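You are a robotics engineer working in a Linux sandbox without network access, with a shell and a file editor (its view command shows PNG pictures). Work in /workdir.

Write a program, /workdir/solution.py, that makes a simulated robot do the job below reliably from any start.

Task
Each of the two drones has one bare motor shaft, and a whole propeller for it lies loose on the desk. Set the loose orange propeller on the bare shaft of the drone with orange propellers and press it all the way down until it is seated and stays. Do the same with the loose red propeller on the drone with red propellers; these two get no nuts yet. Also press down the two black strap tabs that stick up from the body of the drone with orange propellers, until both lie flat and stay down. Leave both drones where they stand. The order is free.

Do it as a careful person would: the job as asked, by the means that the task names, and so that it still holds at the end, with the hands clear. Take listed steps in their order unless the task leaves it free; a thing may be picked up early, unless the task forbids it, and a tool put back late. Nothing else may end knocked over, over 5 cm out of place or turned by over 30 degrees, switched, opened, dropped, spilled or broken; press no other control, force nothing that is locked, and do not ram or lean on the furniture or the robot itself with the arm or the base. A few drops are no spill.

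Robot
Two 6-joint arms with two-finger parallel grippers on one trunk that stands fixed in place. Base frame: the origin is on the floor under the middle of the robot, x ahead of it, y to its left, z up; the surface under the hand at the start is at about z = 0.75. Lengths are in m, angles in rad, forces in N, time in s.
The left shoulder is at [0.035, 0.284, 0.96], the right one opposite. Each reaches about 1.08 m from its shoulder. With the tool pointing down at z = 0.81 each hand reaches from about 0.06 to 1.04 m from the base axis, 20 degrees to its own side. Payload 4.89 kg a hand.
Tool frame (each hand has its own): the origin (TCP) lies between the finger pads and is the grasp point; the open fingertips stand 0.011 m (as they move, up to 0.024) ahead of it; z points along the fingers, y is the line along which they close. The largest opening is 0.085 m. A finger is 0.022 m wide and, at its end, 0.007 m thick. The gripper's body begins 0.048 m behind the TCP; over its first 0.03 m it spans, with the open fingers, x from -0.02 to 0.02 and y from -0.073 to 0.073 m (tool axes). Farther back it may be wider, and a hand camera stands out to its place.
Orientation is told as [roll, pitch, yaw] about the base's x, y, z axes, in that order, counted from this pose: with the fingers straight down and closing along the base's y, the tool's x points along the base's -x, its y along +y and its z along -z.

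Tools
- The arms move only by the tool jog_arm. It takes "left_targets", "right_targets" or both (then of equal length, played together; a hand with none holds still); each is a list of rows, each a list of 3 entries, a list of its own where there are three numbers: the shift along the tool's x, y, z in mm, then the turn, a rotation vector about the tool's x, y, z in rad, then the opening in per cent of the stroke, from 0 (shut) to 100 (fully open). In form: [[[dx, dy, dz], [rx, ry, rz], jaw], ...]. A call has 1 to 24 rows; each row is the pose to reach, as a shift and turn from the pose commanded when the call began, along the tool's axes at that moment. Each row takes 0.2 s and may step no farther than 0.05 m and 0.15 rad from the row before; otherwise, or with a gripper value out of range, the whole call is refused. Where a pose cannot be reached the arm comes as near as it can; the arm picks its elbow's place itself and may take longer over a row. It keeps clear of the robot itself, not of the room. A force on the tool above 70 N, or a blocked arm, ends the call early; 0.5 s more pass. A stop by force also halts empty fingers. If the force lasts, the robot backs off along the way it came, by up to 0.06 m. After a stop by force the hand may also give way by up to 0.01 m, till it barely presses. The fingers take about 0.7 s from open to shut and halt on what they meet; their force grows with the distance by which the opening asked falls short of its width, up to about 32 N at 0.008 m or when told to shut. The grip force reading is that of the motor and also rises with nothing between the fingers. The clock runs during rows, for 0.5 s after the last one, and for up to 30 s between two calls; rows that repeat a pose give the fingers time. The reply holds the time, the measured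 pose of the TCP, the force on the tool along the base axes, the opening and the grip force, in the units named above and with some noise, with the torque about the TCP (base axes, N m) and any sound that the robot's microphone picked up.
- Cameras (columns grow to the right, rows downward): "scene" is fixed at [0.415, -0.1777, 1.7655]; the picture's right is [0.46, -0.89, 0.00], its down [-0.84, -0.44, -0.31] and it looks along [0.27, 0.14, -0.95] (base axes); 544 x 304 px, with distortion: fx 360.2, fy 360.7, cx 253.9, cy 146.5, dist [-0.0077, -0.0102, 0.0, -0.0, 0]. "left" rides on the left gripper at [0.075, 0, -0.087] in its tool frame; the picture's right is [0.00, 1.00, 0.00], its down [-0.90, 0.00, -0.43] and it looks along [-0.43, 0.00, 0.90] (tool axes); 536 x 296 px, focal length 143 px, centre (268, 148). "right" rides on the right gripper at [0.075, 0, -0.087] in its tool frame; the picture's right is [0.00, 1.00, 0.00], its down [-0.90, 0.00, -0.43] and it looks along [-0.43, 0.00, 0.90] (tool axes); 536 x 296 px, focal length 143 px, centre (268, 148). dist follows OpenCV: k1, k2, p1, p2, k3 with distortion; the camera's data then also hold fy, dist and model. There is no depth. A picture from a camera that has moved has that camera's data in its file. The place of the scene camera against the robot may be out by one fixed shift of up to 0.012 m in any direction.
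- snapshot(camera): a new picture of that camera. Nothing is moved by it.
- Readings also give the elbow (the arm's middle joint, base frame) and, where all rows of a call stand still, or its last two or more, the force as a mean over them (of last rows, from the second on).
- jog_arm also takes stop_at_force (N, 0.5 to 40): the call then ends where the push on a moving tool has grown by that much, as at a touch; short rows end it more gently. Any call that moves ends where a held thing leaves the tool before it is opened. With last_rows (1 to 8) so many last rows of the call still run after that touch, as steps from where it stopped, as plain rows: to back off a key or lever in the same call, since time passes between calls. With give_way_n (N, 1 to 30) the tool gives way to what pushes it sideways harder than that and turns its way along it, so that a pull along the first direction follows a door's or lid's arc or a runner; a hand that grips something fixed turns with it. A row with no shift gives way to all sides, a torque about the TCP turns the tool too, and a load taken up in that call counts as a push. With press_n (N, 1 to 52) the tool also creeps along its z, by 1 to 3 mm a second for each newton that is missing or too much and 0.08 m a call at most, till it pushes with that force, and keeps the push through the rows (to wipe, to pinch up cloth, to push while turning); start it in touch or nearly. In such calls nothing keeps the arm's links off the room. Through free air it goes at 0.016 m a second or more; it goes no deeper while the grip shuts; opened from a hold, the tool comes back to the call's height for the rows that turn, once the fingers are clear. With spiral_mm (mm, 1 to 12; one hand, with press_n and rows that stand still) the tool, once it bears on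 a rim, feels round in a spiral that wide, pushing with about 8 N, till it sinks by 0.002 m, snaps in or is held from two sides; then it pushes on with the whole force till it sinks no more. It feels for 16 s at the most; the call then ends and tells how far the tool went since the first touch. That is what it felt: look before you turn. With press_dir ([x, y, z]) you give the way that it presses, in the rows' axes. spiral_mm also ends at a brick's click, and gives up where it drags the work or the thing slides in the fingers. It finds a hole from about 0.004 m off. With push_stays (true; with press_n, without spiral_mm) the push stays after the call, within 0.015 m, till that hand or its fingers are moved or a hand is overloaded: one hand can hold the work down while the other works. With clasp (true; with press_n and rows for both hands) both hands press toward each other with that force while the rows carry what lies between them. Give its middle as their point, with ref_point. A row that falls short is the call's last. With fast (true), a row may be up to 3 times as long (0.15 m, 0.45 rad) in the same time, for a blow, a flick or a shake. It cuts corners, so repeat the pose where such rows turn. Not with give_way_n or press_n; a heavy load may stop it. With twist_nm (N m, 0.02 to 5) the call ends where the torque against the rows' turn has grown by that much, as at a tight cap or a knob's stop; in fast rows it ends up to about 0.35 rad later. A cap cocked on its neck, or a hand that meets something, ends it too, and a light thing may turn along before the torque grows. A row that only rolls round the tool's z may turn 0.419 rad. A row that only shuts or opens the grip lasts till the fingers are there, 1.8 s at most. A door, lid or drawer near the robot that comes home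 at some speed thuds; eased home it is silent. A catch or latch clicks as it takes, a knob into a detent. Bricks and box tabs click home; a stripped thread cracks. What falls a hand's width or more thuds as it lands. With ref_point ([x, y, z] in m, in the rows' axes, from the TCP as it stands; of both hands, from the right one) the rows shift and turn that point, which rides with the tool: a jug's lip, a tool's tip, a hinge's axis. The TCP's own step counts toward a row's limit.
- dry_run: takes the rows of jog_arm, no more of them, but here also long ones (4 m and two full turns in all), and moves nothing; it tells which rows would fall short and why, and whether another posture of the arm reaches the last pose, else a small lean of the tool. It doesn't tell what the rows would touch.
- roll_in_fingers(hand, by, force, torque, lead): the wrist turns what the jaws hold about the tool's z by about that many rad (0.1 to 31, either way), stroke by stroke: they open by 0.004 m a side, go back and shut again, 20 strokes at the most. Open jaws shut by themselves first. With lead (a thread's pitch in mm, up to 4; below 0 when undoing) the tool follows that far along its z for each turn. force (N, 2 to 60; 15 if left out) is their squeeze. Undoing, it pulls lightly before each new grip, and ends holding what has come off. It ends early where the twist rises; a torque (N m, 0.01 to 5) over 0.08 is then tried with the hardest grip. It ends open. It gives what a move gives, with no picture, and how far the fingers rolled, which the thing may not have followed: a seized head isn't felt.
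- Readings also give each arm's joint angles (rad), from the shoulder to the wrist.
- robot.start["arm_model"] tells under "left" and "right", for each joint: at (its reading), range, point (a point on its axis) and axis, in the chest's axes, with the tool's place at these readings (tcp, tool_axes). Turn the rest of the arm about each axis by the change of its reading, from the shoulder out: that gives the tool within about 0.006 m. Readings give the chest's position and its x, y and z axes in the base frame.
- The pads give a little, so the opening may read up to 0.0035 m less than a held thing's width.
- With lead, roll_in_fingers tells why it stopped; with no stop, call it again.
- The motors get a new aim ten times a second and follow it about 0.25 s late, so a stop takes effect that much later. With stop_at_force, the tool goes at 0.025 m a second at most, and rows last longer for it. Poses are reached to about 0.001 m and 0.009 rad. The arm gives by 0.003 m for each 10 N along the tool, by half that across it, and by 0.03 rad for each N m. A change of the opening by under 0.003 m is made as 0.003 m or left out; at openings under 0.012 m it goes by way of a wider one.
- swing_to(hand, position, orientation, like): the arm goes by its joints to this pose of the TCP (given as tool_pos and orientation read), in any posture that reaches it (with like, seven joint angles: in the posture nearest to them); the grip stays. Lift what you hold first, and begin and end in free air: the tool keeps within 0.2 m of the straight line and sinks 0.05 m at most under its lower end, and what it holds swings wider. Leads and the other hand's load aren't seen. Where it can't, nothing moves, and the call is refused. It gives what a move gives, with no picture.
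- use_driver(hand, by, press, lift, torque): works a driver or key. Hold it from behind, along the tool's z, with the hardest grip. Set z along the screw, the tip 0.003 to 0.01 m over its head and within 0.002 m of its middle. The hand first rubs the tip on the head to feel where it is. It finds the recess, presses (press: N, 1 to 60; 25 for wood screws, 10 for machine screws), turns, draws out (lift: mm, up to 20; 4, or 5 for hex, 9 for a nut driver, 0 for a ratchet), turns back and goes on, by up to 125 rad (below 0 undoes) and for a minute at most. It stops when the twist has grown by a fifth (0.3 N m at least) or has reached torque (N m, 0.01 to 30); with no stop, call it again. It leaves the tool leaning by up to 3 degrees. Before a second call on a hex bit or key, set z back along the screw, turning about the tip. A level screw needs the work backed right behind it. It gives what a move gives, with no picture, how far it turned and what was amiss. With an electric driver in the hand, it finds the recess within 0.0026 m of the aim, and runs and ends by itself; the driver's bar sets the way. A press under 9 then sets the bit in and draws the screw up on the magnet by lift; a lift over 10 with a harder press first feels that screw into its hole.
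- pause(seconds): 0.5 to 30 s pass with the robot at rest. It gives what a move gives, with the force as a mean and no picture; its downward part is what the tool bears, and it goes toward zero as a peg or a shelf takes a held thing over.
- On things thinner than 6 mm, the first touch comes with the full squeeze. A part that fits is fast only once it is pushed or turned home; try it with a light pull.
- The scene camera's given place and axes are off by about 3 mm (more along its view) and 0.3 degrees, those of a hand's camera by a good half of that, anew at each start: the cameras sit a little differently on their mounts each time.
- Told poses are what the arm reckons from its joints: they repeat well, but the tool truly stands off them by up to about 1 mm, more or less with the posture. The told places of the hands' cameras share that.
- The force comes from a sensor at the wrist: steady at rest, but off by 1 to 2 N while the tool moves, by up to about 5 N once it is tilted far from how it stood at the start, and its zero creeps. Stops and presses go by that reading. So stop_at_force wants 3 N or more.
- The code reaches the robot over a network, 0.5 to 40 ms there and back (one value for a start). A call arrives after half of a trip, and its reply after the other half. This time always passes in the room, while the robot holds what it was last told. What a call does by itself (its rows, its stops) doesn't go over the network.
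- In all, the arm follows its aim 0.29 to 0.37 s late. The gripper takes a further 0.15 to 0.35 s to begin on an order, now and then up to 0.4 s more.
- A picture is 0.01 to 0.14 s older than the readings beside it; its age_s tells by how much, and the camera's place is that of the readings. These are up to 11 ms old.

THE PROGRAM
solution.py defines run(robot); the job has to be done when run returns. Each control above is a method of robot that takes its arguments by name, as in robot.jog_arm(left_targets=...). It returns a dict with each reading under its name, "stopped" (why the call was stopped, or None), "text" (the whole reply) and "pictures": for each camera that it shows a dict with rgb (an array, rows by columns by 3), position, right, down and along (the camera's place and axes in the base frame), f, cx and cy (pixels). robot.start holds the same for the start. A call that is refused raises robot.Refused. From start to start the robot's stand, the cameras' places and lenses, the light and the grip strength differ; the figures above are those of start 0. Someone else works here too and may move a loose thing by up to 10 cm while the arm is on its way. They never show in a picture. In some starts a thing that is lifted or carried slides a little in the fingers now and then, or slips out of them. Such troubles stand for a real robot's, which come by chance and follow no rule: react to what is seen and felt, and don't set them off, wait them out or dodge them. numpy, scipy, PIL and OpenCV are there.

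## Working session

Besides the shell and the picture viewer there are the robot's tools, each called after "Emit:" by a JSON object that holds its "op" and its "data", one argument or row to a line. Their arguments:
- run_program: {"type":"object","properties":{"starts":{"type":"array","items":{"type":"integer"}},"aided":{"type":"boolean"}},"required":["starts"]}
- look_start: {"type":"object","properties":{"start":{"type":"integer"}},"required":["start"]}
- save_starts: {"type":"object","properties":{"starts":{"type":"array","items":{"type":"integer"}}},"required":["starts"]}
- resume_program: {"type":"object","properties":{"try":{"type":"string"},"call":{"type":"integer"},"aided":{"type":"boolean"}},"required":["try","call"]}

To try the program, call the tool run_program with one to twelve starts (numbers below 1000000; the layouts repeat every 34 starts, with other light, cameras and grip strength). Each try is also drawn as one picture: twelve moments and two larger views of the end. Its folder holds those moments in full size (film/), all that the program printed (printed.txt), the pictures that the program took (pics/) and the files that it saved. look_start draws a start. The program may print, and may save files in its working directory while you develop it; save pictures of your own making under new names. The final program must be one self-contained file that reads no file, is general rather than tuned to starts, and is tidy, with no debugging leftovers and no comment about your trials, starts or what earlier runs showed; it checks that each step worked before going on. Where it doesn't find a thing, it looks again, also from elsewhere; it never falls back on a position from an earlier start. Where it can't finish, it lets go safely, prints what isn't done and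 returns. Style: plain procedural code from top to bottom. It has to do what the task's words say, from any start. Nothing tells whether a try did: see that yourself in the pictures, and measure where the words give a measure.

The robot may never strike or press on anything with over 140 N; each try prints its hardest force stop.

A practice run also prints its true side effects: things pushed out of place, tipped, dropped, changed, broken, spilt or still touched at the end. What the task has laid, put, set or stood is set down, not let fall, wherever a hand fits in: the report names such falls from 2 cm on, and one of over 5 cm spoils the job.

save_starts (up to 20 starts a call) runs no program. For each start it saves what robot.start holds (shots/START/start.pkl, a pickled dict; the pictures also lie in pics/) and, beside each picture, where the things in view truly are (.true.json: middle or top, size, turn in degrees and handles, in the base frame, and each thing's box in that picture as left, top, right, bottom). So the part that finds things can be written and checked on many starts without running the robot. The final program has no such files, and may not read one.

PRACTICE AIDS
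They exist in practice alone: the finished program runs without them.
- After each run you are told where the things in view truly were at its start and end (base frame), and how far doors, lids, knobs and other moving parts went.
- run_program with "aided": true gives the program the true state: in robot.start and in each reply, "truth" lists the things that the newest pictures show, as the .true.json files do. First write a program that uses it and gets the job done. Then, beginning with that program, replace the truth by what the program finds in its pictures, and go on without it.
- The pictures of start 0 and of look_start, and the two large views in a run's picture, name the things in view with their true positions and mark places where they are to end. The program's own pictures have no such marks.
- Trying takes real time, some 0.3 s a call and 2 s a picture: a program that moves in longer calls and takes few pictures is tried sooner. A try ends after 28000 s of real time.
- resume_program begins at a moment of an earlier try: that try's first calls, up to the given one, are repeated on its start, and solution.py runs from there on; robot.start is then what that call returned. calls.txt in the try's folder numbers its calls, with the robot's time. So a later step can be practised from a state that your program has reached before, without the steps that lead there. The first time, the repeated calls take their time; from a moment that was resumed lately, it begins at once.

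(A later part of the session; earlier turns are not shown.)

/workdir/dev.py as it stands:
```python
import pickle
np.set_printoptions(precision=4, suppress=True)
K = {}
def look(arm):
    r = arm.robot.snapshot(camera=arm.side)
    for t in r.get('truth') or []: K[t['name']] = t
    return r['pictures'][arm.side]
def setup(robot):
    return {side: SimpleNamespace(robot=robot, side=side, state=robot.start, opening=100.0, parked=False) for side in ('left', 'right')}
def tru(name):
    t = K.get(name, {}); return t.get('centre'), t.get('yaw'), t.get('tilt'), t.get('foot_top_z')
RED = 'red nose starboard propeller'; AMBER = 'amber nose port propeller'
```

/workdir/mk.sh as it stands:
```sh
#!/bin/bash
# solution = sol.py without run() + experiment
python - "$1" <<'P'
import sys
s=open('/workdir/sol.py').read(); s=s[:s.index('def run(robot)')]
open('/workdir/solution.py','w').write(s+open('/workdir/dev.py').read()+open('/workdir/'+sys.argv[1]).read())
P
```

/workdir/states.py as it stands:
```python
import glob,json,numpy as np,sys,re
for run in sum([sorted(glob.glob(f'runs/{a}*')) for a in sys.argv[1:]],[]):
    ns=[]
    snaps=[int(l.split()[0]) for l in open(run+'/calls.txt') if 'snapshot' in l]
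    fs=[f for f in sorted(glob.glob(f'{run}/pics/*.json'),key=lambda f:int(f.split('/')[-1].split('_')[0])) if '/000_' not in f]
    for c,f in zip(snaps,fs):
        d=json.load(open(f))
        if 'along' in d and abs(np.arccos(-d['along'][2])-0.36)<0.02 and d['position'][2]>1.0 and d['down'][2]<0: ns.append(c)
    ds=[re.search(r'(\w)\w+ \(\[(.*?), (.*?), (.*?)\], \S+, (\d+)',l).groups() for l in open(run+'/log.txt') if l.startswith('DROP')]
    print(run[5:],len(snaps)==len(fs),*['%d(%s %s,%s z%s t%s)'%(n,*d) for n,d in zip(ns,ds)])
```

```bash
cd /workdir; sed -n 1,330p sol.py
```

```text
"""Fits the loose orange and red propellers to their drones and presses the orange drone's strap tabs flat."""
from types import SimpleNamespace

import cv2
import numpy as np
from scipy import ndimage
from scipy.spatial.transform import Rotation

def log(*a, **k): f = open('log.txt', 'a'); print(*a, file=f, **k); f.close() #DEV
DROPS = [] #DEV
UP = np.array([0.0, 0.0, 1.0])
DESK = 0.75

# The hand, in its tool frame.
TOOL_DOWN = np.diag([-1.0, 1.0, -1.0])
CAMERA = np.array([0.075, 0.0, -0.087])
WRIST = np.array([0.0, 0.0, -0.242])
FINGERTIP = 0.024
CORNER = np.array([-0.011, 0.0, FINGERTIP])  # The lowest edge of the fingertips while the hand leans.
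LEAN = 0.68  # At this pitch the camera looks straight down between the fingers at a held hub.
PEER = 0.805  # At this pitch it looks straight down past the hub.
FREE_ROWS = 160  # Picture rows from here on show the fingers.

# The left arm, in the base frame.
ARM_FOOT = np.array([0.06, 0.42, 0.96])
WRIST_REACH = 0.885
YAW_RANGE = (-3.08, 2.78)

# A propeller.
HUB_HALF_HEIGHT = 0.004
BLADE_LENGTH = 0.065
BLADES = np.array([(reach * np.cos(angle), reach * np.sin(angle), 0.0)  # Seven points along each blade.
                   for angle in np.radians([0, 120, 240]) for reach in np.linspace(0.018, 0.054, 7)])
LOOSE_HEIGHT = DESK + 0.006
HELD_WIDTH = (0.0127, 0.0145)
STEEP = 0.65  # From this tilt on, a pinch on a blade would turn it over.
TWIST = {'orange': -0.26, 'red': 0.26}  # The blades' slant lets the fingers farthest over the hub at this turn.

# A drone, in its own frame: u toward the tail, v to the left of that.
MOTORS = np.array([[-0.067, -0.091], [-0.067, 0.091], [0.067, -0.091], [0.067, 0.091]])
FRAME = np.array([(*(share * motor), 0.015) for motor in MOTORS for share in (0.4, 0.6, 0.8, 1.0)]
                 + [(u, 0.0, 0.04) for u in (-0.04, 0.0, 0.04, 0.08)])  # Circles (u, v, radius) that cover it.
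MOUNT_AHEAD = 0.049
MOUNTED_HEIGHT = DESK + 0.038
SHAFT_TIP = DESK + 0.0475
STRAP_TOP = DESK + 0.07
TABS = {'nose': (0.006, 0.018), 'tail': (0.051, -0.028)}

TRAVEL_HEIGHT = DESK + 0.15
ATTEMPTS = 16
PROBES = 8
LANDINGS = 3
LOOKOUTS = [(0.78, -0.2), (0.78, 0.2), (0.78, -0.45), (0.78, 0.45), (0.62, -0.25), (0.62, 0.25), (0.78, 0.0)]


# ---------------------------------------------------------------- geometry

def heading(angle):
    angle = np.asarray(angle, float)
    return np.stack([np.cos(angle), np.sin(angle), np.zeros_like(angle)], -1)


def wrapped(angle, period=2 * np.pi):
    return (angle + period / 2) % period - period / 2


def at_height(place, height):
    return np.array([place[0], place[1], height])


def apart(a, b):
    return np.linalg.norm(np.asarray(a)[..., :2] - np.asarray(b)[..., :2], axis=-1)


def placed(poses, model):
    """Where the points (u, v, z) of a model lie when it stands at the poses (x, y, angle)."""
    x, y, angle = np.moveaxis(np.asarray(poses, float)[..., None, :], -1, 0)
    u, v, z = np.asarray(model, float).T
    cos, sin = np.cos(angle), np.sin(angle)
    return np.stack([x + cos * u - sin * v, y + sin * u + cos * v, z + 0 * x], -1)


def level_grid(middle, half_x, half_y, step):
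    x, y = (np.arange(-round(half / step), round(half / step) + 1) * step for half in (half_x, half_y))
    return np.asarray(middle, float) + np.stack([*np.meshgrid(x, y, indexing='ij'), np.zeros((len(x), len(y)))], -1)


def tilt_of(pose):
    return np.linalg.norm(pose[3:5])


def motor_places(pose, height):
    return placed(pose, np.c_[MOTORS, np.full(4, height)])


def tool_axes(orientation):
    return Rotation.from_euler('xyz', orientation).as_matrix() @ TOOL_DOWN


# ---------------------------------------------------------------- seeing

def channels(picture):
    return np.moveaxis(picture['rgb'], 2, 0).astype(np.float32)


def subdued(picture):
    """The colour channels on a scale that keeps glints from outweighing the shade."""
    return 40 * np.log(channels(picture) + 15)


def pixels(picture, points):
    rays = np.asarray(points, float) - picture['position']
    scale = picture['f'] / np.maximum(rays @ picture['along'], 1e-6)
    return (picture['cy'] - 0.5 + scale * (rays @ picture['down']),
            picture['cx'] - 0.5 + scale * (rays @ picture['right']))


def sample(picture, image, points, order=1):
    return ndimage.map_coordinates(image, pixels(picture, points), order=order, mode='nearest', prefilter=False)


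def in_view(picture, points):
    row, column = pixels(picture, points)
    return (row >= 0) & (row < FREE_ROWS) & (column >= 0) & (column < picture['rgb'].shape[1] - 1)


def best_poses(score, tries, steps, spacing, count):
    """The best few poses (x, y, angle) among the tries that lie well apart, each refined and with its score."""
    if len(tries) == 0:
        return []
    values = np.concatenate([score(part) for part in np.array_split(tries, len(tries) // 5000 + 1)])
    around = np.stack(np.meshgrid(*[np.arange(-2, 3)] * 3), -1).reshape(-1, 3) * steps
    found = []
    while len(tries) and len(found) < count:
        pose = tries[np.argmax(values)]
        others = apart(tries, pose) > spacing
        tries, values = tries[others], values[others]
        for scale in (1, 1, 0.5, 0.25, 0.125):
            pose = pose + scale * around[np.argmax(score(pose + scale * around))]
        found.append((pose, score(pose[None])[0]))
    return sorted(found, key=lambda entry: -entry[1])


def best_place(score, guess, reach):
    """The place level with the guess and within reach of it that scores best, with its score."""
    step = 0.0006
    while step > 2e-5:
        tries = level_grid(guess, reach, reach, step).reshape(-1, 3)
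        values = score(tries)
        guess, reach, step = tries[np.argmax(values)], step, step / 3
    return guess, values.max()


def drones_in(picture):
    """Poses where four dark arms and an orange camera mount show."""
    red, green, blue = channels(picture)
    orange, dark = np.clip(red - blue, 0, 80) / 80, -np.log(np.maximum(green, blue) + 20)
    along = np.concatenate([np.linspace(0.42, 0.72, 5)[:, None] * motor for motor in MOTORS])
    across = along[:, ::-1] * [1, -1] / np.linalg.norm(along, axis=1, keepdims=True)
    arm_edges = [np.c_[np.r_[along + side * across, along - side * across], np.full(40, DESK + 0.012)]
                 for side in (0.0035, 0.0105)]
    rim = np.array([(-1, -0.5), (-1, 0.5), (1, -0.5), (1, 0.5), (-0.5, -1), (0.5, -1), (-0.5, 1), (0.5, 1)])
    mount_edges = [np.c_[rim * half - [MOUNT_AHEAD, 0], np.full(8, DESK + 0.05)]
                   for half in ((0.016, 0.012), (0.024, 0.020))]

    def score(poses):
        arms = np.subtract(*(sample(picture, dark, placed(poses, points)) for points in arm_edges))
        mount = np.subtract(*(sample(picture, orange, placed(poses, points)) for points in mount_edges))
        return 0.7 * np.tanh(arms / 0.6).mean(1) + 0.3 * mount.mean(1)

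    grid = level_grid(at_height(picture['position'], DESK + 0.05), 0.3, 0.45, 0.004)
    mounts = grid[cv2.blur(sample(picture, orange, grid) * in_view(picture, grid), (6, 6)) > 0.35]
    angles = np.radians(np.arange(-180, 180, 5))
    tries = mounts[:, None] + MOUNT_AHEAD * heading(angles)
    tries[..., 2] = angles
    return best_poses(score, tries.reshape(-1, 3), (0.002, 0.002, 0.03), 0.12, 3)


def along_blades(picture, image, blades):
    """An image's values on the blades and to either side of them, for many placings of BLADES."""
    lines = blades.reshape(len(blades), 3, -1, 3)
    across = np.cross(lines[:, :, -1:] - lines[:, :, :1], lines[:, :, 3:4] - picture['position'])
    across /= np.linalg.norm(across, axis=-1, keepdims=True)
    values = [sample(picture, image, lines + offset * across) for offset in (-0.0025, 0.0025, -0.012, 0.012)]
    return values[:2], values[2:]


def blade_scores(picture, blades, coldest=-255):
    """How much warmer than its surroundings each of the three blades looks, for many placings of BLADES."""
    red, green, blue = channels(picture)
    on, beside = along_blades(picture, np.maximum(red - 0.35 * (green + blue), coldest), blades)
    return np.tanh((np.mean(on, 0) - np.max(beside, 0)) / 27).mean(2)


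def hub_scores(picture, hubs):
    """How much these places look like a hub, which is a small disc of deep red on both kinds of propeller."""
    red, green, _ = channels(picture)
    depth = np.maximum(red - green, 0) / (red + green + 40)
    return sample(picture, ndimage.gaussian_filter(depth, 2) - ndimage.gaussian_filter(depth, 7), hubs) / 0.3


def propellers_at(picture, hubs, height, count):
    """Poses of level propellers at or near these hub places."""
    def score(poses):
        blades = blade_scores(picture, placed(poses, BLADES + height * UP))
        return (blades.mean(1) + blades.min(1)) / 2

    angles = np.radians(np.arange(0, 120, 8))
    tries = np.c_[np.repeat(hubs[:, :2], len(angles), 0), np.tile(angles, len(hubs))]
    return best_poses(score, tries, (0.0015, 0.0015, 0.05), 0.03, count)


def blade_colour(picture, blades):
    """Orange blades are yellower than their surroundings and red ones are not, whatever the camera's colour cast."""
    _, green, blue = channels(picture)
    on, beside = along_blades(picture, (green - blue) / (green + blue + 20), blades)
    return 'orange' if np.percentile(on, 75) - np.median(beside) > 0.1 else 'red'


def loose_propellers_in(picture, colour, other_motors):
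    """Poses of propellers of this colour that are not on one of the other motors, the clearest first."""
    red, green, _ = channels(picture)
    camera = picture['position']
    behind = camera + (other_motors - camera) * (camera[2] - LOOSE_HEIGHT) / (camera[2] - MOUNTED_HEIGHT)
    grid = level_grid(at_height(camera, LOOSE_HEIGHT), 0.25, 0.45, 0.004)
    redness = cv2.blur(sample(picture, red - green, grid), (7, 7))
    likely = grid[(redness > cv2.blur(redness, (31, 31)) + 4) & in_view(picture, grid)]
    likely = likely[apart(likely[:, None], behind).min(1) > 0.04]
    found = propellers_at(picture, likely, LOOSE_HEIGHT, 4)
    return [pose for pose, score in found if score > 0.45 and apart(pose, behind).min() > 0.04
            and blade_colour(picture, placed([pose], BLADES + LOOSE_HEIGHT * UP)) == colour]


def tilted(poses, model):
    """Where the points of a model lie at the poses (x, y, z, tilt about x, tilt about y, angle)."""
    turns = Rotation.from_rotvec(poses[:, 3:] * [1, 1, 0]) * Rotation.from_rotvec(poses[:, 3:] * [0, 0, 1])
    return poses[:, None, :3] + np.einsum('nij,kj->nki', turns.as_matrix(), model)


def tilted_propeller_in(pictures, place, other_motors):
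    """The pose in space near a place that fits several pictures of a propeller best, with its score."""
    grid = np.stack([level_grid(at_height(place, height), 0.08, 0.08, 0.002)
                     for height in np.arange(LOOSE_HEIGHT, STRAP_TOP + 0.01, 0.003)])
    likeness = np.median([hub_scores(picture, grid) for picture in pictures], 0)  # A glint may hide it in one.
    peaks = likeness == ndimage.maximum_filter(likeness, (1, 7, 7))
    peaks &= apart(grid[..., None, :], other_motors).min(-1) > 0.04
    hubs = grid[peaks][np.argsort(-likeness[peaks])[:60]]
    dice = np.random.default_rng(0)
    poses = np.c_[np.repeat(hubs, 700, 0), dice.uniform(-1.05, 1.05, (700 * len(hubs), 3))]
    for scale in np.geomspace(1, 0.1, 8):
        blades = tilted(poses, BLADES)
        # Nothing counts as colder than black here, or a drone's arm on the green mat would pass for a blade.
        scores = np.mean([0.4 * hub_scores(picture, poses[:, :3]) + 0.6 * blade_scores(picture, blades, 12).mean(1)
                          for picture in pictures], 0)
        best = poses[np.argsort(-scores)[:200]]
        changes = dice.normal(size=(20 * len(best), 6)) * [0.0015, 0.0015, 0.003, 0.15, 0.15, 0.1]
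        poses = np.r_[best, np.repeat(best, 20, 0) + scale * changes]
    return best[0], scores.max()


def ring_centre(picture, images, guess, radius, reach):
    """The centre about which the images are most nearly the same all round, and how nearly (0 to 1)."""
    radii = np.linspace(0.1, 1, 12)
    rings = radii[:, None, None] * radius * heading(np.arange(32) * np.pi / 16)
    weights = np.sqrt(radii) / np.sqrt(radii).sum()

    def score(centres):
        between = within = 0
        for image in images:
            values = sample(picture, image, centres[:, None, None] + rings, 3)
            means = values.mean(2)
            between = between + (means - (means @ weights)[:, None]) ** 2 @ weights
            within = within + values.var(2) @ weights
        return between / (between + within + 4.0)

    return best_place(score, guess, reach)


def dark_spot(picture, image, guess, reach, inner, outer):
    """The place where a small circle is darkest against an evenly bright wider one, and by how much."""
    circle = heading(np.arange(16) * np.pi / 8)

    def score(centres):
        middle, rim = (sample(picture, image, centres[:, None] + radius * circle, 3) for radius in (inner, outer))
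        return rim.mean(1) - 0.5 * rim.std(1) - middle.mean(1)

    return best_place(score, guess, reach)


def tip_in(picture, guess):
    """The tip of a shaft seen from above, or None."""
    tip, score = ring_centre(picture, subdued(picture), guess, 0.0035, 0.0025)
    log('  tip', np.round(tip * 1000, 1), np.round((tip - guess)[:2] * 1000, 1), round(score, 2)) #DEV
    return tip if score > 0.3 else None


def motor_in(picture, guess):
    """The middle of a bare motor seen from above, or None."""
    motor, roundness = ring_centre(picture, subdued(picture), guess, 0.018, 0.007)
    log('  shaft', np.round(motor * 1000, 1), round(roundness, 2)) #DEV
    return motor if roundness > 0.2 else None


def hole_in(picture, guess, reach):
    """The hole of a propeller's hub seen from above, or None."""
    red, green, _ = channels(picture)
    spot, contrast = dark_spot(picture, np.log((red + 15) / (green + 15)), guess, reach, 0.0012, 0.0042)
    hole, score = ring_centre(picture, [red - green], spot, 0.0048, 0.0006)
    if score < 0.9 or contrast < 0.4: log('  hole', np.round(hole * 1000, 1), np.round((hole - guess)[:2] * 1000, 1), round(contrast, 2), round(score, 2)) #DEV
    return hole if contrast > 0.05 and score > 0.65 else None


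def raised_tabs(picture, pose):
    """The tabs whose white print does not face up, as it does when they lie flat."""
    grey = channels(picture).min(0)
    raised = []
    for name, (u, v) in TABS.items():
        patches = [level_grid([u, middle, STRAP_TOP], 0.005, half, 0.001).reshape(-1, 3)
                   for middle, half in ((0.85 * v, 0.012), (v - np.sign(v) * 0.03, 0.005))]
        label, strap = (sample(picture, grey, placed(pose, patch)) for patch in patches)
        log('  tab', name, np.percentile(label, 75) - np.median(strap)) #DEV
        if np.percentile(label, 75) < np.median(strap) + 50:
            raised.append(name)
    return raised


# ---------------------------------------------------------------- moving

def reading(arm, name):
    return np.array(arm.state[f'{arm.side}_{name}'])
```

```bash
cd /workdir; sed -n 330,640p sol.py
```

```text
    return np.array(arm.state[f'{arm.side}_{name}'])


def tool_pose(arm):
    return reading(arm, 'tool_pos'), tool_axes(reading(arm, 'orientation'))


def jog(arm, shifts, turns=None, **options):
    """Plays rows given in the tool's axes and tells why they stopped early, if they did."""
    turns = np.zeros((len(shifts), 3)) if turns is None else turns
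    rows = [[(1000 * np.asarray(shift, float)).tolist(), np.asarray(turn).tolist(), arm.opening]
            for shift, turn in zip(shifts, turns)]
    arm.state = arm.robot.jog_arm(**{f'{arm.side}_targets': rows}, **options)
    arm.parked = False
    if arm.state['stopped'] and not options: log('  STOP', arm.state['stopped'], reading(arm, 'tool_pos'), reading(arm, 'grip_width')) #DEV
    return arm.state['stopped']


def move_to(arm, position, yaw, pitch=0.0, roll=0.0, step=0.04, **options):
    """Moves the tool on a straight line to a pose in the base frame and tells why it did not get there, if so."""
    for _ in range(4):
        here, axes = tool_pose(arm)
        start = np.r_[here, reading(arm, 'orientation')]
        change = np.r_[position, roll, pitch, yaw] - start
        count = int(np.ceil(max(np.linalg.norm(change[:3]) / step, np.linalg.norm(change[3:]) / 0.115, 1)))
        poses = [start + change * min(row / count, 1) for row in range(1, min(count + 1, 24) + 1)]
        turns = [Rotation.from_matrix(axes.T @ tool_axes(pose[3:])).as_rotvec() for pose in poses]
        if jog(arm, [axes.T @ (pose[:3] - here) for pose in poses], turns, **options):
            return arm.state['stopped']
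        if count < 24:
            break
    return 'fell short' if np.linalg.norm(reading(arm, 'tool_pos') - position) > 0.006 else None


def shift(arm, change, step=0.02, **options):
    """Shifts the tool by a vector of the base frame, in rows no longer than step."""
    count = max(1, int(np.ceil(np.linalg.norm(change) / step)))
    rows = np.minimum(np.arange(1, count + 2) / count, 1)[:, None] * change
    return jog(arm, rows @ tool_pose(arm)[1], **options)


def set_fingers(arm, opening):
    arm.opening = float(opening)
    jog(arm, np.zeros((5, 3)))


def rise_to(arm, height):
    missing = height - reading(arm, 'tool_pos')[2]
    return shift(arm, missing * UP, 0.015) if missing > 0.002 else None


def cross_to(arm, position, yaw, pitch):
    """Moves through free air; a turn that would leave the arm's reach on the way is made nearer to the trunk."""
    stopped = move_to(arm, position, yaw, pitch)
    if stopped == 'fell short' and np.linalg.norm(reading(arm, 'orientation') - [0.0, pitch, yaw]) > 0.1:
        nearer = reading(arm, 'tool_pos') - [0.1, 0.0, 0.0]
        log('  detour', nearer, position, yaw) #DEV
        stopped = move_to(arm, nearer, yaw, pitch) or move_to(arm, position, yaw, pitch)
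    return stopped


def travel_to(arm, position, yaw, pitch=0.0, **options):
    """Goes to a pose by a way that stays high until the tool is over it; the options hold for the way down."""
    rise_to(arm, TRAVEL_HEIGHT)
    stopped = cross_to(arm, at_height(position, max(position[2], TRAVEL_HEIGHT)), yaw, pitch)
    return move_to(arm, position, yaw, pitch, **options) if position[2] < TRAVEL_HEIGHT else stopped


def overreach(position, yaw, pitch):
    """The level vector by which a pose of the tool lies beyond the reach of the arm on its side."""
    foot = ARM_FOOT * [1, np.copysign(1, position[1]), 1]
    wrist = at_height(position + tool_axes([0, pitch, yaw]) @ WRIST - foot, 0.0)
    return wrist * max(0.0, 1 - WRIST_REACH / np.linalg.norm(wrist))


def strain(place, yaw):
    """How awkward it is for the leaning hand to work at a place: its turn, and far more any lack of reach."""
    return abs(yaw) + 300 * np.linalg.norm(overreach(*leaning_at(at_height(place, DESK), yaw)))


def corner_of(arm):
    position, axes = tool_pose(arm)
    return position + axes @ CORNER


def leaning_at(corner, yaw, lean=LEAN):
    """The tool's position, yaw and pitch that put the leaning fingers' corner at a place."""
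    return corner - tool_axes([0, lean, yaw]) @ CORNER, yaw, lean


def park(arm):
    if not arm.parked:
        rise_to(arm, TRAVEL_HEIGHT)
        arm.opening = 100.0
        move_to(arm, [0.58, 0.45 if arm.side == 'left' else -0.45, DESK + 0.28], 0.0)
        arm.parked = True


def arm_for(arms, place):
    """The arm on this place's side, with the other one out of its way."""
    side, other = ('left', 'right') if place[1] > 0 else ('right', 'left')
    park(arms[other])
    return arms[side]


def look(arm):
    return arm.robot.snapshot(camera=arm.side)['pictures'][arm.side]


def look_down(arm, place, camera_height, yaw=0.0, pitch=0.09):
    """A picture taken with the hand's camera straight above a place, or as near to that as the arm reaches."""
    position = at_height(place, camera_height) - tool_axes([0, pitch, yaw]) @ CAMERA
    arm.opening = 100.0
    travel_to(arm, position - overreach(position, yaw, pitch), yaw, pitch)
    return look(arm)


# ---------------------------------------------------------------- finding

def examine_drone(arm, pose):
    """What a view from above tells about the drone near this pose, or None if there is none."""
    for _ in range(3):
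        picture = look_down(arm, pose, DESK + 0.30, wrapped(pose[2], np.pi))
        near = [found for found, score in drones_in(picture) if score > 0.3 and apart(found, pose) < 0.13]
        if not near:
            return None
        aim, pose = pose, near[0]
        if apart(pose, aim) < 0.015:
            break
    seen = [propellers_at(picture, motor[None], MOUNTED_HEIGHT, 1)[0] for motor in motor_places(pose, MOUNTED_HEIGHT)]
    scores = np.array([score for _, score in seen])
    log('  drone', np.round(pose, 4), np.round(scores, 2)) #DEV
    if np.sum(scores > 0.45) < 2:
        return None
    mounted = [propeller for propeller, score in seen if score > 0.45]
    colour = blade_colour(picture, placed(mounted, BLADES + MOUNTED_HEIGHT * UP))
    return SimpleNamespace(pose=pose, colour=colour, mounted=scores, raised=raised_tabs(picture, pose))


def find_drone(arms, colour, drones):
    """Looks for the drone with propellers of this colour, first where it was last seen, and notes it in drones."""
    if colour in drones:
        last = drones.pop(colour)
        drone = examine_drone(arm_for(arms, last.pose), last.pose)
        if drone:
            drones[drone.colour] = drone
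    for place in LOOKOUTS:
        if colour in drones:
            break
        for pose, score in drones_in(look_down(arm_for(arms, place), place, DESK + 0.35)):
            if score > 0.3 and colour not in drones and all(apart(pose, known.pose) > 0.1 for known in drones.values()):
                drone = examine_drone(arm_for(arms, pose), pose)
                if drone:
                    drones[drone.colour] = drone
    return drones.get(colour)


def site_of(drones, colour, bare):
    """A drone's bare motor and what stands round it."""
    pose = drones[colour].pose
    motor = motor_places(pose, SHAFT_TIP)[bare]
    motors = np.concatenate([motor_places(drone.pose, MOUNTED_HEIGHT) for drone in drones.values()])
    other_motors = motors[apart(motors, motor) > 0.01]
    circles = np.concatenate([*(placed(drone.pose, FRAME) for drone in drones.values()),
                              other_motors * [1, 1, 0] + BLADE_LENGTH * UP])
    outward = pose[2] + np.sign(MOTORS[bare, 1]) * np.pi / 2
    yaw = min(wrapped(outward + np.radians([-45, 0, 45])), key=lambda angle: strain(motor, angle))
    return SimpleNamespace(colour=colour, motor=motor, other_motors=other_motors, circles=circles,
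                           outward=outward, yaw=yaw)


def clearance(places, site):
    """How far places are, on the level, from the drones and the sweep of their mounted propellers."""
    return np.min(apart(np.asarray(places)[..., None, :], site.circles) - site.circles[:, 2], -1)


def is_open(place, site):
    """Whether a propeller with its hub at this place is clear of the drones, however it is turned."""
    return clearance(place, site) > BLADE_LENGTH + 0.005


def examine_propeller(arm, place, site):
    """The pose in space of the loose propeller if it is near this place, however it lies, or None."""
    pictures = [look_down(arm, place[:2] + np.array(aside), DESK + 0.26)
                for aside in ([0.02, 0], [-0.06, -0.07], [-0.06, 0.07])]
    pose, score = tilted_propeller_in(pictures, place, site.other_motors)
    colours = [blade_colour(picture, tilted(pose[None], BLADES)) for picture in pictures]
    log('  tilted', np.round(pose[:3], 3), round(np.degrees(np.linalg.norm(pose[3:5]))), round(score, 2), colours.count(site.colour)) #DEV
    # Steep poses fit the drones' own parts more easily, so they have to fit better.
    return pose if score > (0.42 if tilt_of(pose) < 0.7 else 0.53) and colours.count(site.colour) >= 2 else None


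def find_propeller(arms, site, near):
    """The pose in space of the loose propeller, or None."""
    suspects = [site.motor + 0.02 * heading(site.outward)]
    for place in [near, *sorted(LOOKOUTS, key=lambda lookout: apart(lookout, near))]:
        poses = loose_propellers_in(look_down(arm_for(arms, place), place, DESK + 0.33), site.colour, site.other_motors)
        for x, y, angle in poses:
            if is_open((x, y), site):
                return np.array([x, y, LOOSE_HEIGHT, 0.0, 0.0, angle])
        for suspect in poses[:1] + suspects:
            pose = examine_propeller(arm_for(arms, suspect), suspect, site)
            if pose is not None:
                return pose
        suspects = []
    return None


# ---------------------------------------------------------------- the strap tabs

def press_tab(arm, pose, name):
    """Folds a tab over with the shut fingers, coming from outside, and presses it onto its strap."""
    u, v = TABS[name]
    yaw = wrapped(pose[2], np.pi)
    outside, over, onto = placed(pose, [(u, np.sign(v) * 0.095, STRAP_TOP + 0.008), (u, v, STRAP_TOP + 0.008),
                                        (u, v, STRAP_TOP - 0.015)]) + FINGERTIP * UP
    arm.opening = 0.0
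    if not travel_to(arm, outside, yaw, stop_at_force=5):
        move_to(arm, over, yaw, step=0.008, stop_at_force=12)
        move_to(arm, onto, yaw, step=0.003, stop_at_force=6)
    log('  pressed', name, reading(arm, 'tool_pos'), 'click' in arm.state['text']) #DEV
    rise_to(arm, TRAVEL_HEIGHT)


def press_tabs(arms, drones):
    """Presses the orange drone's tabs until a fresh look shows none of them raised."""
    for presses_left in (3, 2, 1, 0):
        drone = find_drone(arms, 'orange', drones)
        if not (drone and drone.raised and presses_left):
            return
        for name in drone.raised:
            press_tab(arm_for(arms, drone.pose), drone.pose, name)


# ---------------------------------------------------------------- the propellers

def holds_hub(arm):
    return HELD_WIDTH[0] < reading(arm, 'grip_width') < HELD_WIDTH[1]


def grasps(pose, site):
    """The ways to take a propeller's hub with one blade between the fingers: first those with room, then the nearest.

    The steeper side of the fingers' corner faces the other two blades, so the hand leans more over the one blade
    than over the gap across from it.
    """
    outline = [(ahead, side * half_width, 0.0) for side in (-1, -0.5, 0.5, 1)
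               for ahead, half_width in ((-0.012, 0.015), (0.005, 0.024), (0.018, 0.027), (0.03, 0.03), (0.06, 0))]
    mirror, middle = np.copysign(1, site.motor[1]), np.mean(YAW_RANGE)
    ways = []
    for sixth in range(6):
        wanted = middle + wrapped(mirror * (pose[5] + sixth * np.pi / 3 + TWIST[site.colour]) - middle)
        yaw = mirror * np.clip(wanted, *YAW_RANGE)
        room = clearance(placed([pose[0], pose[1], yaw], outline), site).min()
        trouble = strain(pose, yaw) + 300 * max(0.0, 0.02 - room) + 15 * abs(wanted - mirror * yaw)
        ways.append(SimpleNamespace(yaw=yaw, lean=LEAN if sixth % 2 else np.pi / 2 - LEAN, room=room, trouble=trouble))
    return sorted(ways, key=lambda way: way.trouble)


def hub_of(arm, grip):
    position, axes = tool_pose(arm)
    return position + axes @ grip


def held_hole(arm, picture, grip):
    """Where the hole of the held hub is now, or None if the hub has left its place in the fingers."""
    return hole_in(picture, hub_of(arm, grip), 0.003) if holds_hub(arm) else None


def squeeze(arm, *openings):
    """Narrows the fingers through these openings until they grip something."""
    for opening in openings:
        set_fingers(arm, opening)
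        if reading(arm, 'grip_force') >= 10:
            break


def let_go(arm):
    set_fingers(arm, max(arm.opening, 24))
    rise_to(arm, TRAVEL_HEIGHT)


def pinch_hub(arm, pose, yaw):
    """Shuts the leaning fingers' corner on a flat propeller's hub; gives the height of what it lies on, or None."""
    ahead = heading(yaw)
    arm.opening = 28.0
    if travel_to(arm, *leaning_at(pose[:3] - 0.013 * ahead + 0.024 * UP, yaw), stop_at_force=5):
        return None
    hub = hole_in(look(arm), pose[:3], 0.008)
    if hub is None:
        return None
    touched = move_to(arm, *leaning_at(at_height(hub - 0.013 * ahead, DESK - 0.008), yaw), step=0.003, stop_at_force=4)
    floor = corner_of(arm)[2]
    hub = hole_in(look(arm), at_height(hub, floor + HUB_HALF_HEIGHT), 0.004)
    log('  floor', floor) #DEV
    if not touched or floor > DESK + 0.009 or hub is None:
        return None
    arm.opening = 20.0
    move_to(arm, *leaning_at(at_height(hub + 0.001 * ahead, floor + 0.002), yaw), step=0.002)
    squeeze(arm, 13, 9)
    return floor


def pick_up(arm, pose, yaw):
    """Lifts a propeller that lies flat by its hub; gives where its hole is in the tool's frame, or None."""
    floor = pinch_hub(arm, pose, yaw)
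    if floor is not None and holds_hub(arm):
        position, axes = tool_pose(arm)
        expected = at_height(corner_of(arm) + 0.003 * heading(yaw), floor + HUB_HALF_HEIGHT)
        shift(arm, 0.012 * UP, 0.006)
        hole = held_hole(arm, look(arm), axes.T @ (expected - position))
```

```bash
cd /workdir; sed -n 640,915p sol.py; python states.py 092_start10 092_start12
```

```text
        hole = held_hole(arm, look(arm), axes.T @ (expected - position))
        if hole is not None:
            lifted, axes = tool_pose(arm)
            log('  held', np.round(1000 * (hole - corner_of(arm)) @ np.array([heading(yaw), UP]).T, 1), reading(arm, 'grip_width'), reading(arm, 'grip_force')) #DEV
            return axes.T @ (hole - lifted)
        move_to(arm, position, yaw, LEAN, step=0.005, stop_at_force=4)
    log('  no hold', floor, reading(arm, 'grip_width'), reading(arm, 'grip_force')) #DEV
    let_go(arm)
    return None


def carry(arm, position, yaw, pitch, drones):
    """Takes the held propeller to a pose, only as high up as the drones on the way ask for."""
    way = np.linspace(reading(arm, 'tool_pos'), position, 20)
    crosses = any(apart(way, drone.pose).min() < 0.095 for drone in drones.values())
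    height = leaning_at((STRAP_TOP + 0.03 if crosses else SHAFT_TIP + 0.013) * UP, yaw)[0][2]
    return (rise_to(arm, height) or cross_to(arm, at_height(position, height), yaw, pitch)
            or move_to(arm, position, yaw, pitch))


def put_down(arm, place, yaw, lean, drones):
    """Sets the propeller down with its hub at a place, if the fingers still hold it."""
    if reading(arm, 'grip_force') > 5:
        position = leaning_at(at_height(place, DESK - 0.002), yaw, lean)[0]
        if not carry(arm, position + 0.025 * UP, yaw, lean, drones):
            move_to(arm, position, yaw, lean, step=0.005, stop_at_force=3)
    let_go(arm)


def hub_depth(arm, grip):
    """How far the held hub's underside is below the tip of a shaft."""
    return SHAFT_TIP + HUB_HALF_HEIGHT - hub_of(arm, grip)[2]


def peering_at(shaft, yaw):
    """The tool's position, yaw and pitch from which the camera sees a shaft past the held hub."""
    return shaft + 0.15 * UP - tool_axes([0, PEER, yaw]) @ CAMERA, yaw, PEER


def hover_over(arm, tip, grip, yaw):
    """Brings the held hub just above a shaft's tip and tells why it did not get there, if so."""
    aim = tip + (0.002 + HUB_HALF_HEIGHT) * UP
    stopped = move_to(arm, aim + 0.001 * UP - tool_axes([0, LEAN, yaw]) @ grip, yaw, LEAN)
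    for _ in range(LANDINGS):
        log('    land', np.round(1000 * (aim - hub_of(arm, grip)), 2)) #DEV
        if stopped or apart(aim, hub_of(arm, grip)) < 0.0003:
            break
        # The arm ignores very small steps, so the correction rides on a hop.
        step = 0.6 * (aim - hub_of(arm, grip))
        stopped = jog(arm, np.array([step + 0.003 * UP, step]) @ tool_pose(arm)[1])
    return stopped


def thread_onto(arm, shaft, grip, yaw):
    """Lowers the held hub over the shaft that the hand peers at, and tells whether it went on."""
    for misses in range(PROBES):
        picture = look(arm)
        hole, tip = held_hole(arm, picture, grip), tip_in(picture, shaft)
        if hole is None or tip is None:
            return False
        position, axes = tool_pose(arm)
        grip = axes.T @ (hole - position)
        # Each miss moves the aim farther along a spiral round the tip, in case the camera sits a little off.
        if hover_over(arm, tip + 0.00015 * (np.sqrt(misses) * heading(2.4 * misses) - heading(yaw)), grip, yaw):
            return False
        before = hub_of(arm, grip) #DEV
        shift(arm, (hub_depth(arm, grip) - 0.011) * UP, 0.0012, stop_at_force=3)
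        log('  probe', arm.side, 'depth %.1f' % (1000 * hub_depth(arm, grip)), hub_depth(arm, grip) > 0.008, np.round(1000 * np.array([heading(yaw), heading(yaw + np.pi / 2)]) @ (before - tip), 2), 'snap' in arm.state['text']) #DEV
        # A hub that misses rocks the drone, so it has to go deeper than that.
        if hub_depth(arm, grip) > 0.008:
            return held_hole(arm, look(arm), grip) is not None
        if shift(arm, (hub_depth(arm, grip) + 0.007) * UP, 0.004) or move_to(arm, *peering_at(shaft, yaw)):
            return False
    return False


def press_home(arm):
    """Presses straight down, harder if need be, and tells whether something was heard to snap home."""
    for force in (20, 30):
        if 'snap' not in arm.state['text']:
            jog(arm, np.zeros((4, 3)), press_n=force, press_dir=(-UP @ tool_pose(arm)[1]).tolist())
            log('  press', force, 'corner %.1f' % (1000 * (corner_of(arm)[2] - SHAFT_TIP)), 'snap' in arm.state['text'], reading(arm, 'grip_width')) #DEV
    return 'snap' in arm.state['text']


def press_with_fingertips(arm, hub, yaw):
    """Presses on a hub above a motor with a fingertip on either side; gives 'seated', 'threaded' or 'loose'."""
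    hole = hole_in(look_down(arm, hub, SHAFT_TIP + 0.15, yaw, LEAN), hub, 0.005)
    arm.opening = 10.0
    found = 'loose'
    if hole is not None and not travel_to(arm, at_height(hole, SHAFT_TIP + 0.015 + FINGERTIP), yaw):
        touched = move_to(arm, at_height(hole, MOUNTED_HEIGHT - 0.01 + FINGERTIP), yaw, step=0.003, stop_at_force=4)
        log('  fingertips', np.round(hole - hub, 4), reading(arm, 'tool_pos')[2] - FINGERTIP, reading(arm, 'grip_width')) #DEV
        if touched and reading(arm, 'tool_pos')[2] - FINGERTIP < SHAFT_TIP:
            found = 'seated' if press_home(arm) else 'threaded'
    rise_to(arm, TRAVEL_HEIGHT)
    return found


def way_out(pose, place, site):
    """The level direction that takes a propeller's blades clear of the drones soonest, and best toward a place."""
    ways = heading(np.radians(np.arange(0, 360, 10)))
    paths = tilted(pose[None], BLADES) + np.linspace(0.005, 0.05, 10)[:, None, None, None] * ways[:, None]
    # A blade slides over a drone's arm, but not past its motor.
    crowding = np.maximum(0.015 - clearance(paths, site), 0) + 3 * np.maximum(0.025 - apart(paths, site.motor), 0)
    return ways[np.argmin((crowding ** 2).sum((0, 2)) + 0.02 * apart(paths[-1].mean(1), place))]


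def leaning_with(pose, grasp, corner):
    """Like leaning_at, but with a roll as well, for a hand that follows the propeller's tilt as far as it may."""
    most = grasp.lean if tilt_of(pose) > STEEP else 0.3
    tilt = Rotation.from_rotvec(np.r_[pose[3:5], 0.0] * most / max(tilt_of(pose), most))
    ahead = Rotation.from_euler('z', grasp.yaw)
    roll, pitch, turn = (ahead.inv() * tilt * ahead * Rotation.from_euler('y', grasp.lean)).as_euler('xyz')
    yaw = np.clip(grasp.yaw + turn, YAW_RANGE[0], -YAW_RANGE[0])
    return corner - tool_axes([roll, pitch, yaw]) @ CORNER, yaw, pitch, roll


def move_by_hub(arm, pose, grasp, place, site, drones):
    """Draws a propeller that lies against a drone away from it and sets it down at a place."""
    steep = tilt_of(pose) > STEEP
    arm.opening = 28.0 if steep else 24.0
    if not travel_to(arm, *leaning_at(pose[:3] + 0.024 * UP, grasp.yaw, 0.0 if steep else LEAN), stop_at_force=4):
        hole = None if steep else hole_in(look(arm), pose[:3], 0.008)
        corner = (pose[:3] if hole is None else hole) + 0.0015 * heading(grasp.yaw) * (-1 if grasp.lean == LEAN else 1)
        move_to(arm, *leaning_with(pose, grasp, corner + 0.02 * UP))
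        move_to(arm, *leaning_with(pose, grasp, at_height(corner, DESK - 0.005)), step=0.003, stop_at_force=3)
        floor = corner_of(arm)[2] #DEV
        if corner_of(arm)[2] < max(pose[2], LOOSE_HEIGHT + 0.005) + 0.003:
            shift(arm, 0.0015 * UP)
            squeeze(arm, 13)
        log('  by hub', round(grasp.yaw, 2), round(grasp.lean, 2), round(grasp.room, 3), hole is not None, 'floor %.4f' % floor, reading(arm, 'grip_width'), reading(arm, 'grip_force'), reading(arm, 'force')) #DEV
        draw = 0.04 * way_out(pose, place, site) + 0.012 * UP
        if reading(arm, 'grip_force') > 5 and not shift(arm, draw, 0.005, stop_at_force=3):
            put_down(arm, place, grasp.yaw, grasp.lean, drones)
            return
    log('  by hub failed', round(grasp.yaw, 2), round(grasp.room, 3), corner_of(arm)[2], (arm.state['stopped'] or '')[:50]) #DEV
    let_go(arm)


def blade_holds(pose, site):
    """The ways to put the upright fingers to both sides of a propeller's blade, the roomiest and lowest first."""
    outline = [(u, v, 0.0) for u in (-0.011, 0.0, 0.011) for v in (-0.021, 0.021)]
    holds = []
    for point in tilted(pose[None], BLADES).reshape(3, -1, 3)[:, -2]:
        angle = np.arctan2(point[1] - pose[1], point[0] - pose[0])
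        room = clearance(placed([*point[:2], angle], outline), site).min()
        merit = min(room, 0.015) + 0.012 * np.cos(angle - site.outward) - 0.3 * point[2] - 0.02 * (room < 0)
        holds.append(SimpleNamespace(point=point, yaw=wrapped(angle, np.pi), room=room, merit=merit))
    return sorted(holds, key=lambda hold: -hold.merit)


def move_by_blade(arm, pose, hold, place, site):
    """Lifts a propeller that is caught on a drone by the edges of a blade and sets it down at a place."""
    arm.opening = 32.0
    log('  blade [', np.round(hold.point, 3), round(hold.room, 3)) #DEV
    if not travel_to(arm, hold.point + (0.025 + FINGERTIP) * UP, hold.yaw, stop_at_force=4):
        move_to(arm, hold.point + (FINGERTIP - 0.016) * UP, hold.yaw, step=0.003, stop_at_force=3)
        start = reading(arm, 'tool_pos')
        if start[2] - FINGERTIP < max(hold.point[2], LOOSE_HEIGHT) + 0.005:
            # Shutting any farther on a blade whose edges are not caught would roll the propeller against the drone.
            set_fingers(arm, 12)
        log('  blade [', 'taken', start[2], reading(arm, 'tool_pos')[2], reading(arm, 'grip_width'), reading(arm, 'force'), reading(arm, 'grip_force')) #DEV
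        if reading(arm, 'grip_force') > 5 and reading(arm, 'grip_width') > 0.0115:
            # A propeller that is not on top of the motor is first drawn out from under the others' blades.
            drawn = start + 0.012 * UP + 0.02 * (pose[2] < MOUNTED_HEIGHT - 0.003) * way_out(pose, place, site)
            above = start + (place[:3] - pose[:3]) * [1, 1, 0] + (SHAFT_TIP + 0.01 - DESK) * UP
            for position in (drawn, at_height(drawn, above[2]), above, at_height(above, DESK + FINGERTIP)):
                if move_to(arm, position, hold.yaw, step=0.005, stop_at_force=3):
                    break
        set_fingers(arm, 32)
    rise_to(arm, TRAVEL_HEIGHT)


def move_clear(arm, pose, place, site, drones, failures):
    """Moves a propeller from a drone to a free place: a low or steep one by its hub, any other by a blade.

    Every third try at a propeller that stays where it is goes the other way about it.
    """
    ways, steep = grasps(pose, site), tilt_of(pose) > STEEP
    if steep:
        uphill = np.arctan2(pose[3], -pose[4])
        choices = [max(ways, key=lambda grasp: np.cos(grasp.yaw - uphill))]
    else:
        least_room = min(-0.004, max(grasp.room for grasp in ways) - 0.003)
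        choices = [grasp for grasp in ways if grasp.room > least_room]
    if (steep or pose[2] < DESK + 0.022) == (failures % 3 < 2):
        move_by_hub(arm, pose, choices[failures % len(choices)], place, site, drones)
    else:
        holds = blade_holds(pose, site)
        holds = holds[:1] + [hold for hold in holds[1:] if hold.room > 0]
        move_by_blade(arm, pose, holds[failures % len(holds)], place, site)


def fit_propeller(arms, colour, drones):
    """Tells whether the loose propeller of this colour was heard to snap home and is then seen on its motor."""
    bare = pose = first_place = None
    failures, snapped = 0, False
    for _ in range(ATTEMPTS):
        drone = find_drone(arms, colour, drones)
        if not drone:
            return False
        if snapped and drone.mounted[bare] > 0.35:
            return True
        if first_place is None:
            bare = np.argmin(drone.mounted)
        site = site_of(drones, colour, bare)
        last_seen, pose = pose, find_propeller(arms, site, site.motor if first_place is None else first_place)
        log('  propeller', colour, None if pose is None else np.round(pose, 3)) #DEV
        if pose is None:
            continue
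        first_place = pose[:3] if first_place is None else first_place
        free_place = first_place if is_open(first_place, site) else site.motor + 0.16 * heading(site.outward)
        failures = failures + 1 if last_seen is not None and apart(pose, last_seen) < 0.015 else 0
        arm = arm_for(arms, (pose[:3] + site.motor) / 2)

        # A propeller that was left on its shaft only needs the press, and is never pulled at.
        if apart(pose, site.motor) < 0.005 and tilt_of(pose) < 0.4:
            found = press_with_fingertips(arm, at_height(site.motor, pose[2]), site.yaw)
            if found == 'threaded' and (snapped or failures >= 2):
                return snapped
            snapped = snapped or found == 'seated'
            if found != 'loose' or snapped or failures < 2:
                continue
        snapped = False
        if not is_open(pose, site):
            move_clear(arm, pose, free_place, site, drones, failures)
            continue

        shaft = motor_in(look_down(arm, site.motor, SHAFT_TIP + 0.15, site.yaw, LEAN), site.motor)
        if shaft is None:
            continue
        yaws = [grasp.yaw for grasp in grasps(pose, site) if grasp.lean == LEAN]
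        yaw = yaws[failures // 2 % len(yaws)]
        grip = pick_up(arm, pose, yaw)
        if grip is None:
            continue
        if DROPS: drop(arm, shaft + (0.007 + HUB_HALF_HEIGHT) * UP - tool_axes([0, LEAN, site.yaw]) @ grip, site.yaw, drones, free_place, grip, colour); continue #DEV
        if carry(arm, *peering_at(shaft, site.yaw), drones) or not thread_onto(arm, shaft, grip, site.yaw):
            put_down(arm, free_place, yaw, LEAN, drones)
            continue
        snapped = press_home(arm)
        let_go(arm)
    return False


# ---------------------------------------------------------------- the job

def run(robot):
    arms = {side: SimpleNamespace(robot=robot, side=side, state=robot.start, opening=100.0, parked=False)
            for side in ('left', 'right')}
    drones, seated = {}, {'orange': False, 'red': False}
    try:
        find_drone(arms, 'red', drones)
        press_tabs(arms, drones)
        for colour in seated:
            seated[colour] = fit_propeller(arms, colour, drones)
        press_tabs(arms, drones)
    except robot.Refused as refusal:
        print('A move was refused:', refusal)
        for arm in arms.values():
            if arm.opening < 20:
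                shift(arm, (DESK - corner_of(arm)[2]) * UP, 0.015, stop_at_force=3)
            let_go(arm)
    for arm in arms.values():
        park(arm)

    missing = [f'the {colour} propeller is not seated' for colour in seated if not seated[colour]]
    raised = drones['orange'].raised if 'orange' in drones else TABS
    missing += [f'the {name} tab is not seen lying flat' for name in raised]
    print('Not done: ' + ', '.join(missing) if missing else 'Both propellers are seated and both tabs lie flat.')
092_start10 True 34(o 0.774,-0.209 z0.764 t18) 295(o 0.747,-0.18 z0.786 t148) 349(o 0.701,-0.199 z0.765 t148) 403(o 0.712,-0.156 z0.762 t168) 583(r 0.726,0.212 z0.76 t7) 643(r 0.729,0.203 z0.759 t0) 700(r 0.762,0.23 z0.776 t37) 761(r 0.765,0.226 z0.758 t3)
092_start12 True 34(o 0.72,-0.264 z0.759 t0) 94(o 0.772,-0.251 z0.767 t13) 683(r 0.734,0.125 z0.759 t0) 744(r 0.726,0.155 z0.759 t0) 805(r 0.749,0.175 z0.777 t37) 861(r 0.727,0.137 z0.759 t0)
```

```bash
cd /workdir; ./mk.sh e207.py; grep -c . solution.py; sed -n 30,38p runs/092_start10/calls.txt | cut -c1-140
```

```text
768
30 49.0 s jog_arm
31 50.1 s jog_arm
32 52.1 s jog_arm
33 54.0 s jog_arm
34 54.1 s snapshot
35 57.0 s jog_arm
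36 57.0 s snapshot
37 59.5 s jog_arm
38 59.6 s snapshot
```

Emit:
{"op": "resume_program", "data": {
  "try": "092_start10",
  "call": 34,
  "aided": true
}}

```text
start 10: the program ran to its end; ended at 172 s after 80 calls; force stops 0; side effects: none; picture: runs/093_start10/film.png
truly, at the start (base frame, m): amber drone nose port motor middle [0.745, -0.205, 0.776], turned to -0.0 degrees (shut 0.0, open 360.0); red drone nose starboard motor middle [0.765, 0.209, 0.776], turned to 0.0 degrees (shut 0.0, open 360.0); amber drone nose strap tab middle [0.839, -0.075, 0.808], turned to 70.0 degrees (shut 0.0, open 70.0); amber drone tail strap tab middle [0.864, -0.201, 0.817], turned to 70.0 degrees (shut 0.0, open 70.0); amber nose port propeller middle [0.75, -0.396, 0.757], turned -90.0 degrees; drone video goggles middle [0.793, -0.592, 0.801], turned -20.0 degrees; amber tail port propeller middle [0.868, -0.221, 0.788], turned -90.0 degrees; padded pouch middle [0.92, -0.377, 0.77]; amber drone tail port motor middle [0.877, -0.228, 0.776], turned to -0.0 degrees (shut 0.0, open 360.0); red nose port propeller middle [0.74, 0.019, 0.786], turned -89.0 degrees; red drone nose strap tab middle [0.827, 0.147, 0.796], turned to -0.0 degrees (shut 0.0, open 70.0); amber drone nose battery strap middle [0.831, -0.13, 0.797], slid to -0.0 (shut -0.003, open 0.003); red drone nose port motor middle [0.736, 0.031, 0.775], turned to 0.3 degrees (shut 0.0, open 360.0); red drone nose battery strap middle [0.822, 0.122, 0.79], slid to -0.0 (shut -0.003, open 0.003); amber drone tail battery strap middle [0.873, -0.146, 0.797], slid to -0.0 (shut -0.003, open 0.003); amber-propeller drone middle [0.825, -0.126, 0.777], turned -99.0 degrees
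truly, at the end (base frame, m): amber drone nose port motor middle [0.75, -0.21, 0.776], turned to -6.8 degrees (shut 0.0, open 360.0); red drone nose starboard motor middle [0.765, 0.209, 0.776], turned to 0.0 degrees (shut 0.0, open 360.0); amber drone nose strap tab middle [0.838, -0.075, 0.808], turned to 70.0 degrees (shut 0.0, open 70.0); amber drone tail strap tab middle [0.869, -0.2, 0.817], turned to 70.0 degrees (shut 0.0, open 70.0); amber drone power socket middle [0.923, -0.146, 0.805], turned to 32.0 degrees (shut -15.0, open 45.0); amber drone tail battery strap middle [0.875, -0.145, 0.797], slid to -0.0 (shut -0.003, open 0.003); amber drone nose battery strap middle [0.832, -0.131, 0.797], slid to -0.0 (shut -0.003, open 0.003); amber drone power wires middle [0.912, -0.138, 0.787], turned to -0.0 degrees (shut -10.0, open 10.0); amber tail port propeller middle [0.874, -0.22, 0.788], turned -90.0 degrees; amber tail starboard propeller middle [0.906, -0.059, 0.788], turned -87.0 degrees; amber-propeller drone middle [0.827, -0.127, 0.777], turned -96.0 degrees; amber drone tail starboard motor middle [0.904, -0.044, 0.776], turned to 0.0 degrees (shut 0.0, open 360.0); desk pad middle [0.825, -0.097, 0.751], turned -89.0 degrees; amber nose port propeller middle [0.79, -0.209, 0.763], turned -96.0 degrees; propeller nut middle [0.868, 0.009, 0.793], turned -90.0 degrees; propeller nut middle [0.77, -0.027, 0.795], turned -86.0 degrees
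truly, parts that move: amber drone nose port motor turns from 0 (shut) to 360 (open) degrees: -0 at the start, -6.8 to -0 on the way, -6.8 at the end; red drone nose starboard motor turns from 0 (shut) to 360 (open) degrees: 0 at the start, 0 to 0 on the way, 0 at the end; amber drone nose strap tab turns from 0 (shut) to 70 (open) degrees: 70 at the start, 70 to 70 on the way, 70 at the end; amber drone tail strap tab turns from 0 (shut) to 70 (open) degrees: 70 at the start, 70 to 70 on the way, 70 at the end; amber drone tail port motor turns from 0 (shut) to 360 (open) degrees: -0 at the start, -3.2 to -0 on the way, -2.9 at the end; red drone nose strap tab turns from 0 (shut) to 70 (open) degrees: -0 at the start, -0 to -0 on the way, -0 at the end; amber drone nose battery strap slides from -3 (shut) to 3 (open) mm: -0 at the start, -0 to -0 on the way, -0 at the end; red drone nose port motor turns from 0 (shut) to 360 (open) degrees: 0.3 at the start, 0.3 to 0.3 on the way, 0.3 at the end
  propeller orange [ 0.774 -0.195  0.772  0.08   0.261  0.363]
  blade [ [ 0.766 -0.242  0.77 ] 0.008
  blade [ taken 0.7791 0.7795 0.0099 [-0.8  0.4  3.2] 0.5
  propeller orange [ 0.774 -0.194  0.771  0.192  0.265  0.369]
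     move_by_hub:766 z 0.785 w 0.0208 STOP ([0.77, -0.208, 0.763], -100.0, 15, [0.74, 0.786]) MOVED 6
  by hub -1.99 0.89 -0.01 False floor 0.7635 0.0125 28.5 [ 0.6  2.8 -5.8]
     move_by_hub:773 z 0.794 w 0.0117 STOP ([0.787, -0.208, 0.763], -95.0, 14, [0.741, 0.784]) MOVED 9
  by hub failed -1.99 -0.01 0.7721878935314545 stopped in row 6 (right hand): the held thing left
     move_by_hub:777 z 0.794 w 0.0203  ([0.789, -0.209, 0.763], -94.0, 14, [0.741, 0.785]) MOVED 4
  DRONE MOVED [ 0.001 -0.001  0.054]
  propeller orange [ 0.789 -0.195  0.769  0.084  0.302  0.443]
  blade [ [ 0.785 -0.243  0.767] 0.008
     move_by_blade:797 z 0.779 w 0.0276 STOP ([0.789, -0.209, 0.763], -94.0, 14, [0.741, 0.785])
  blade [ taken 0.7791 0.7794 0.0099 [ 0.4 -0.1  2.6] 0.6
```

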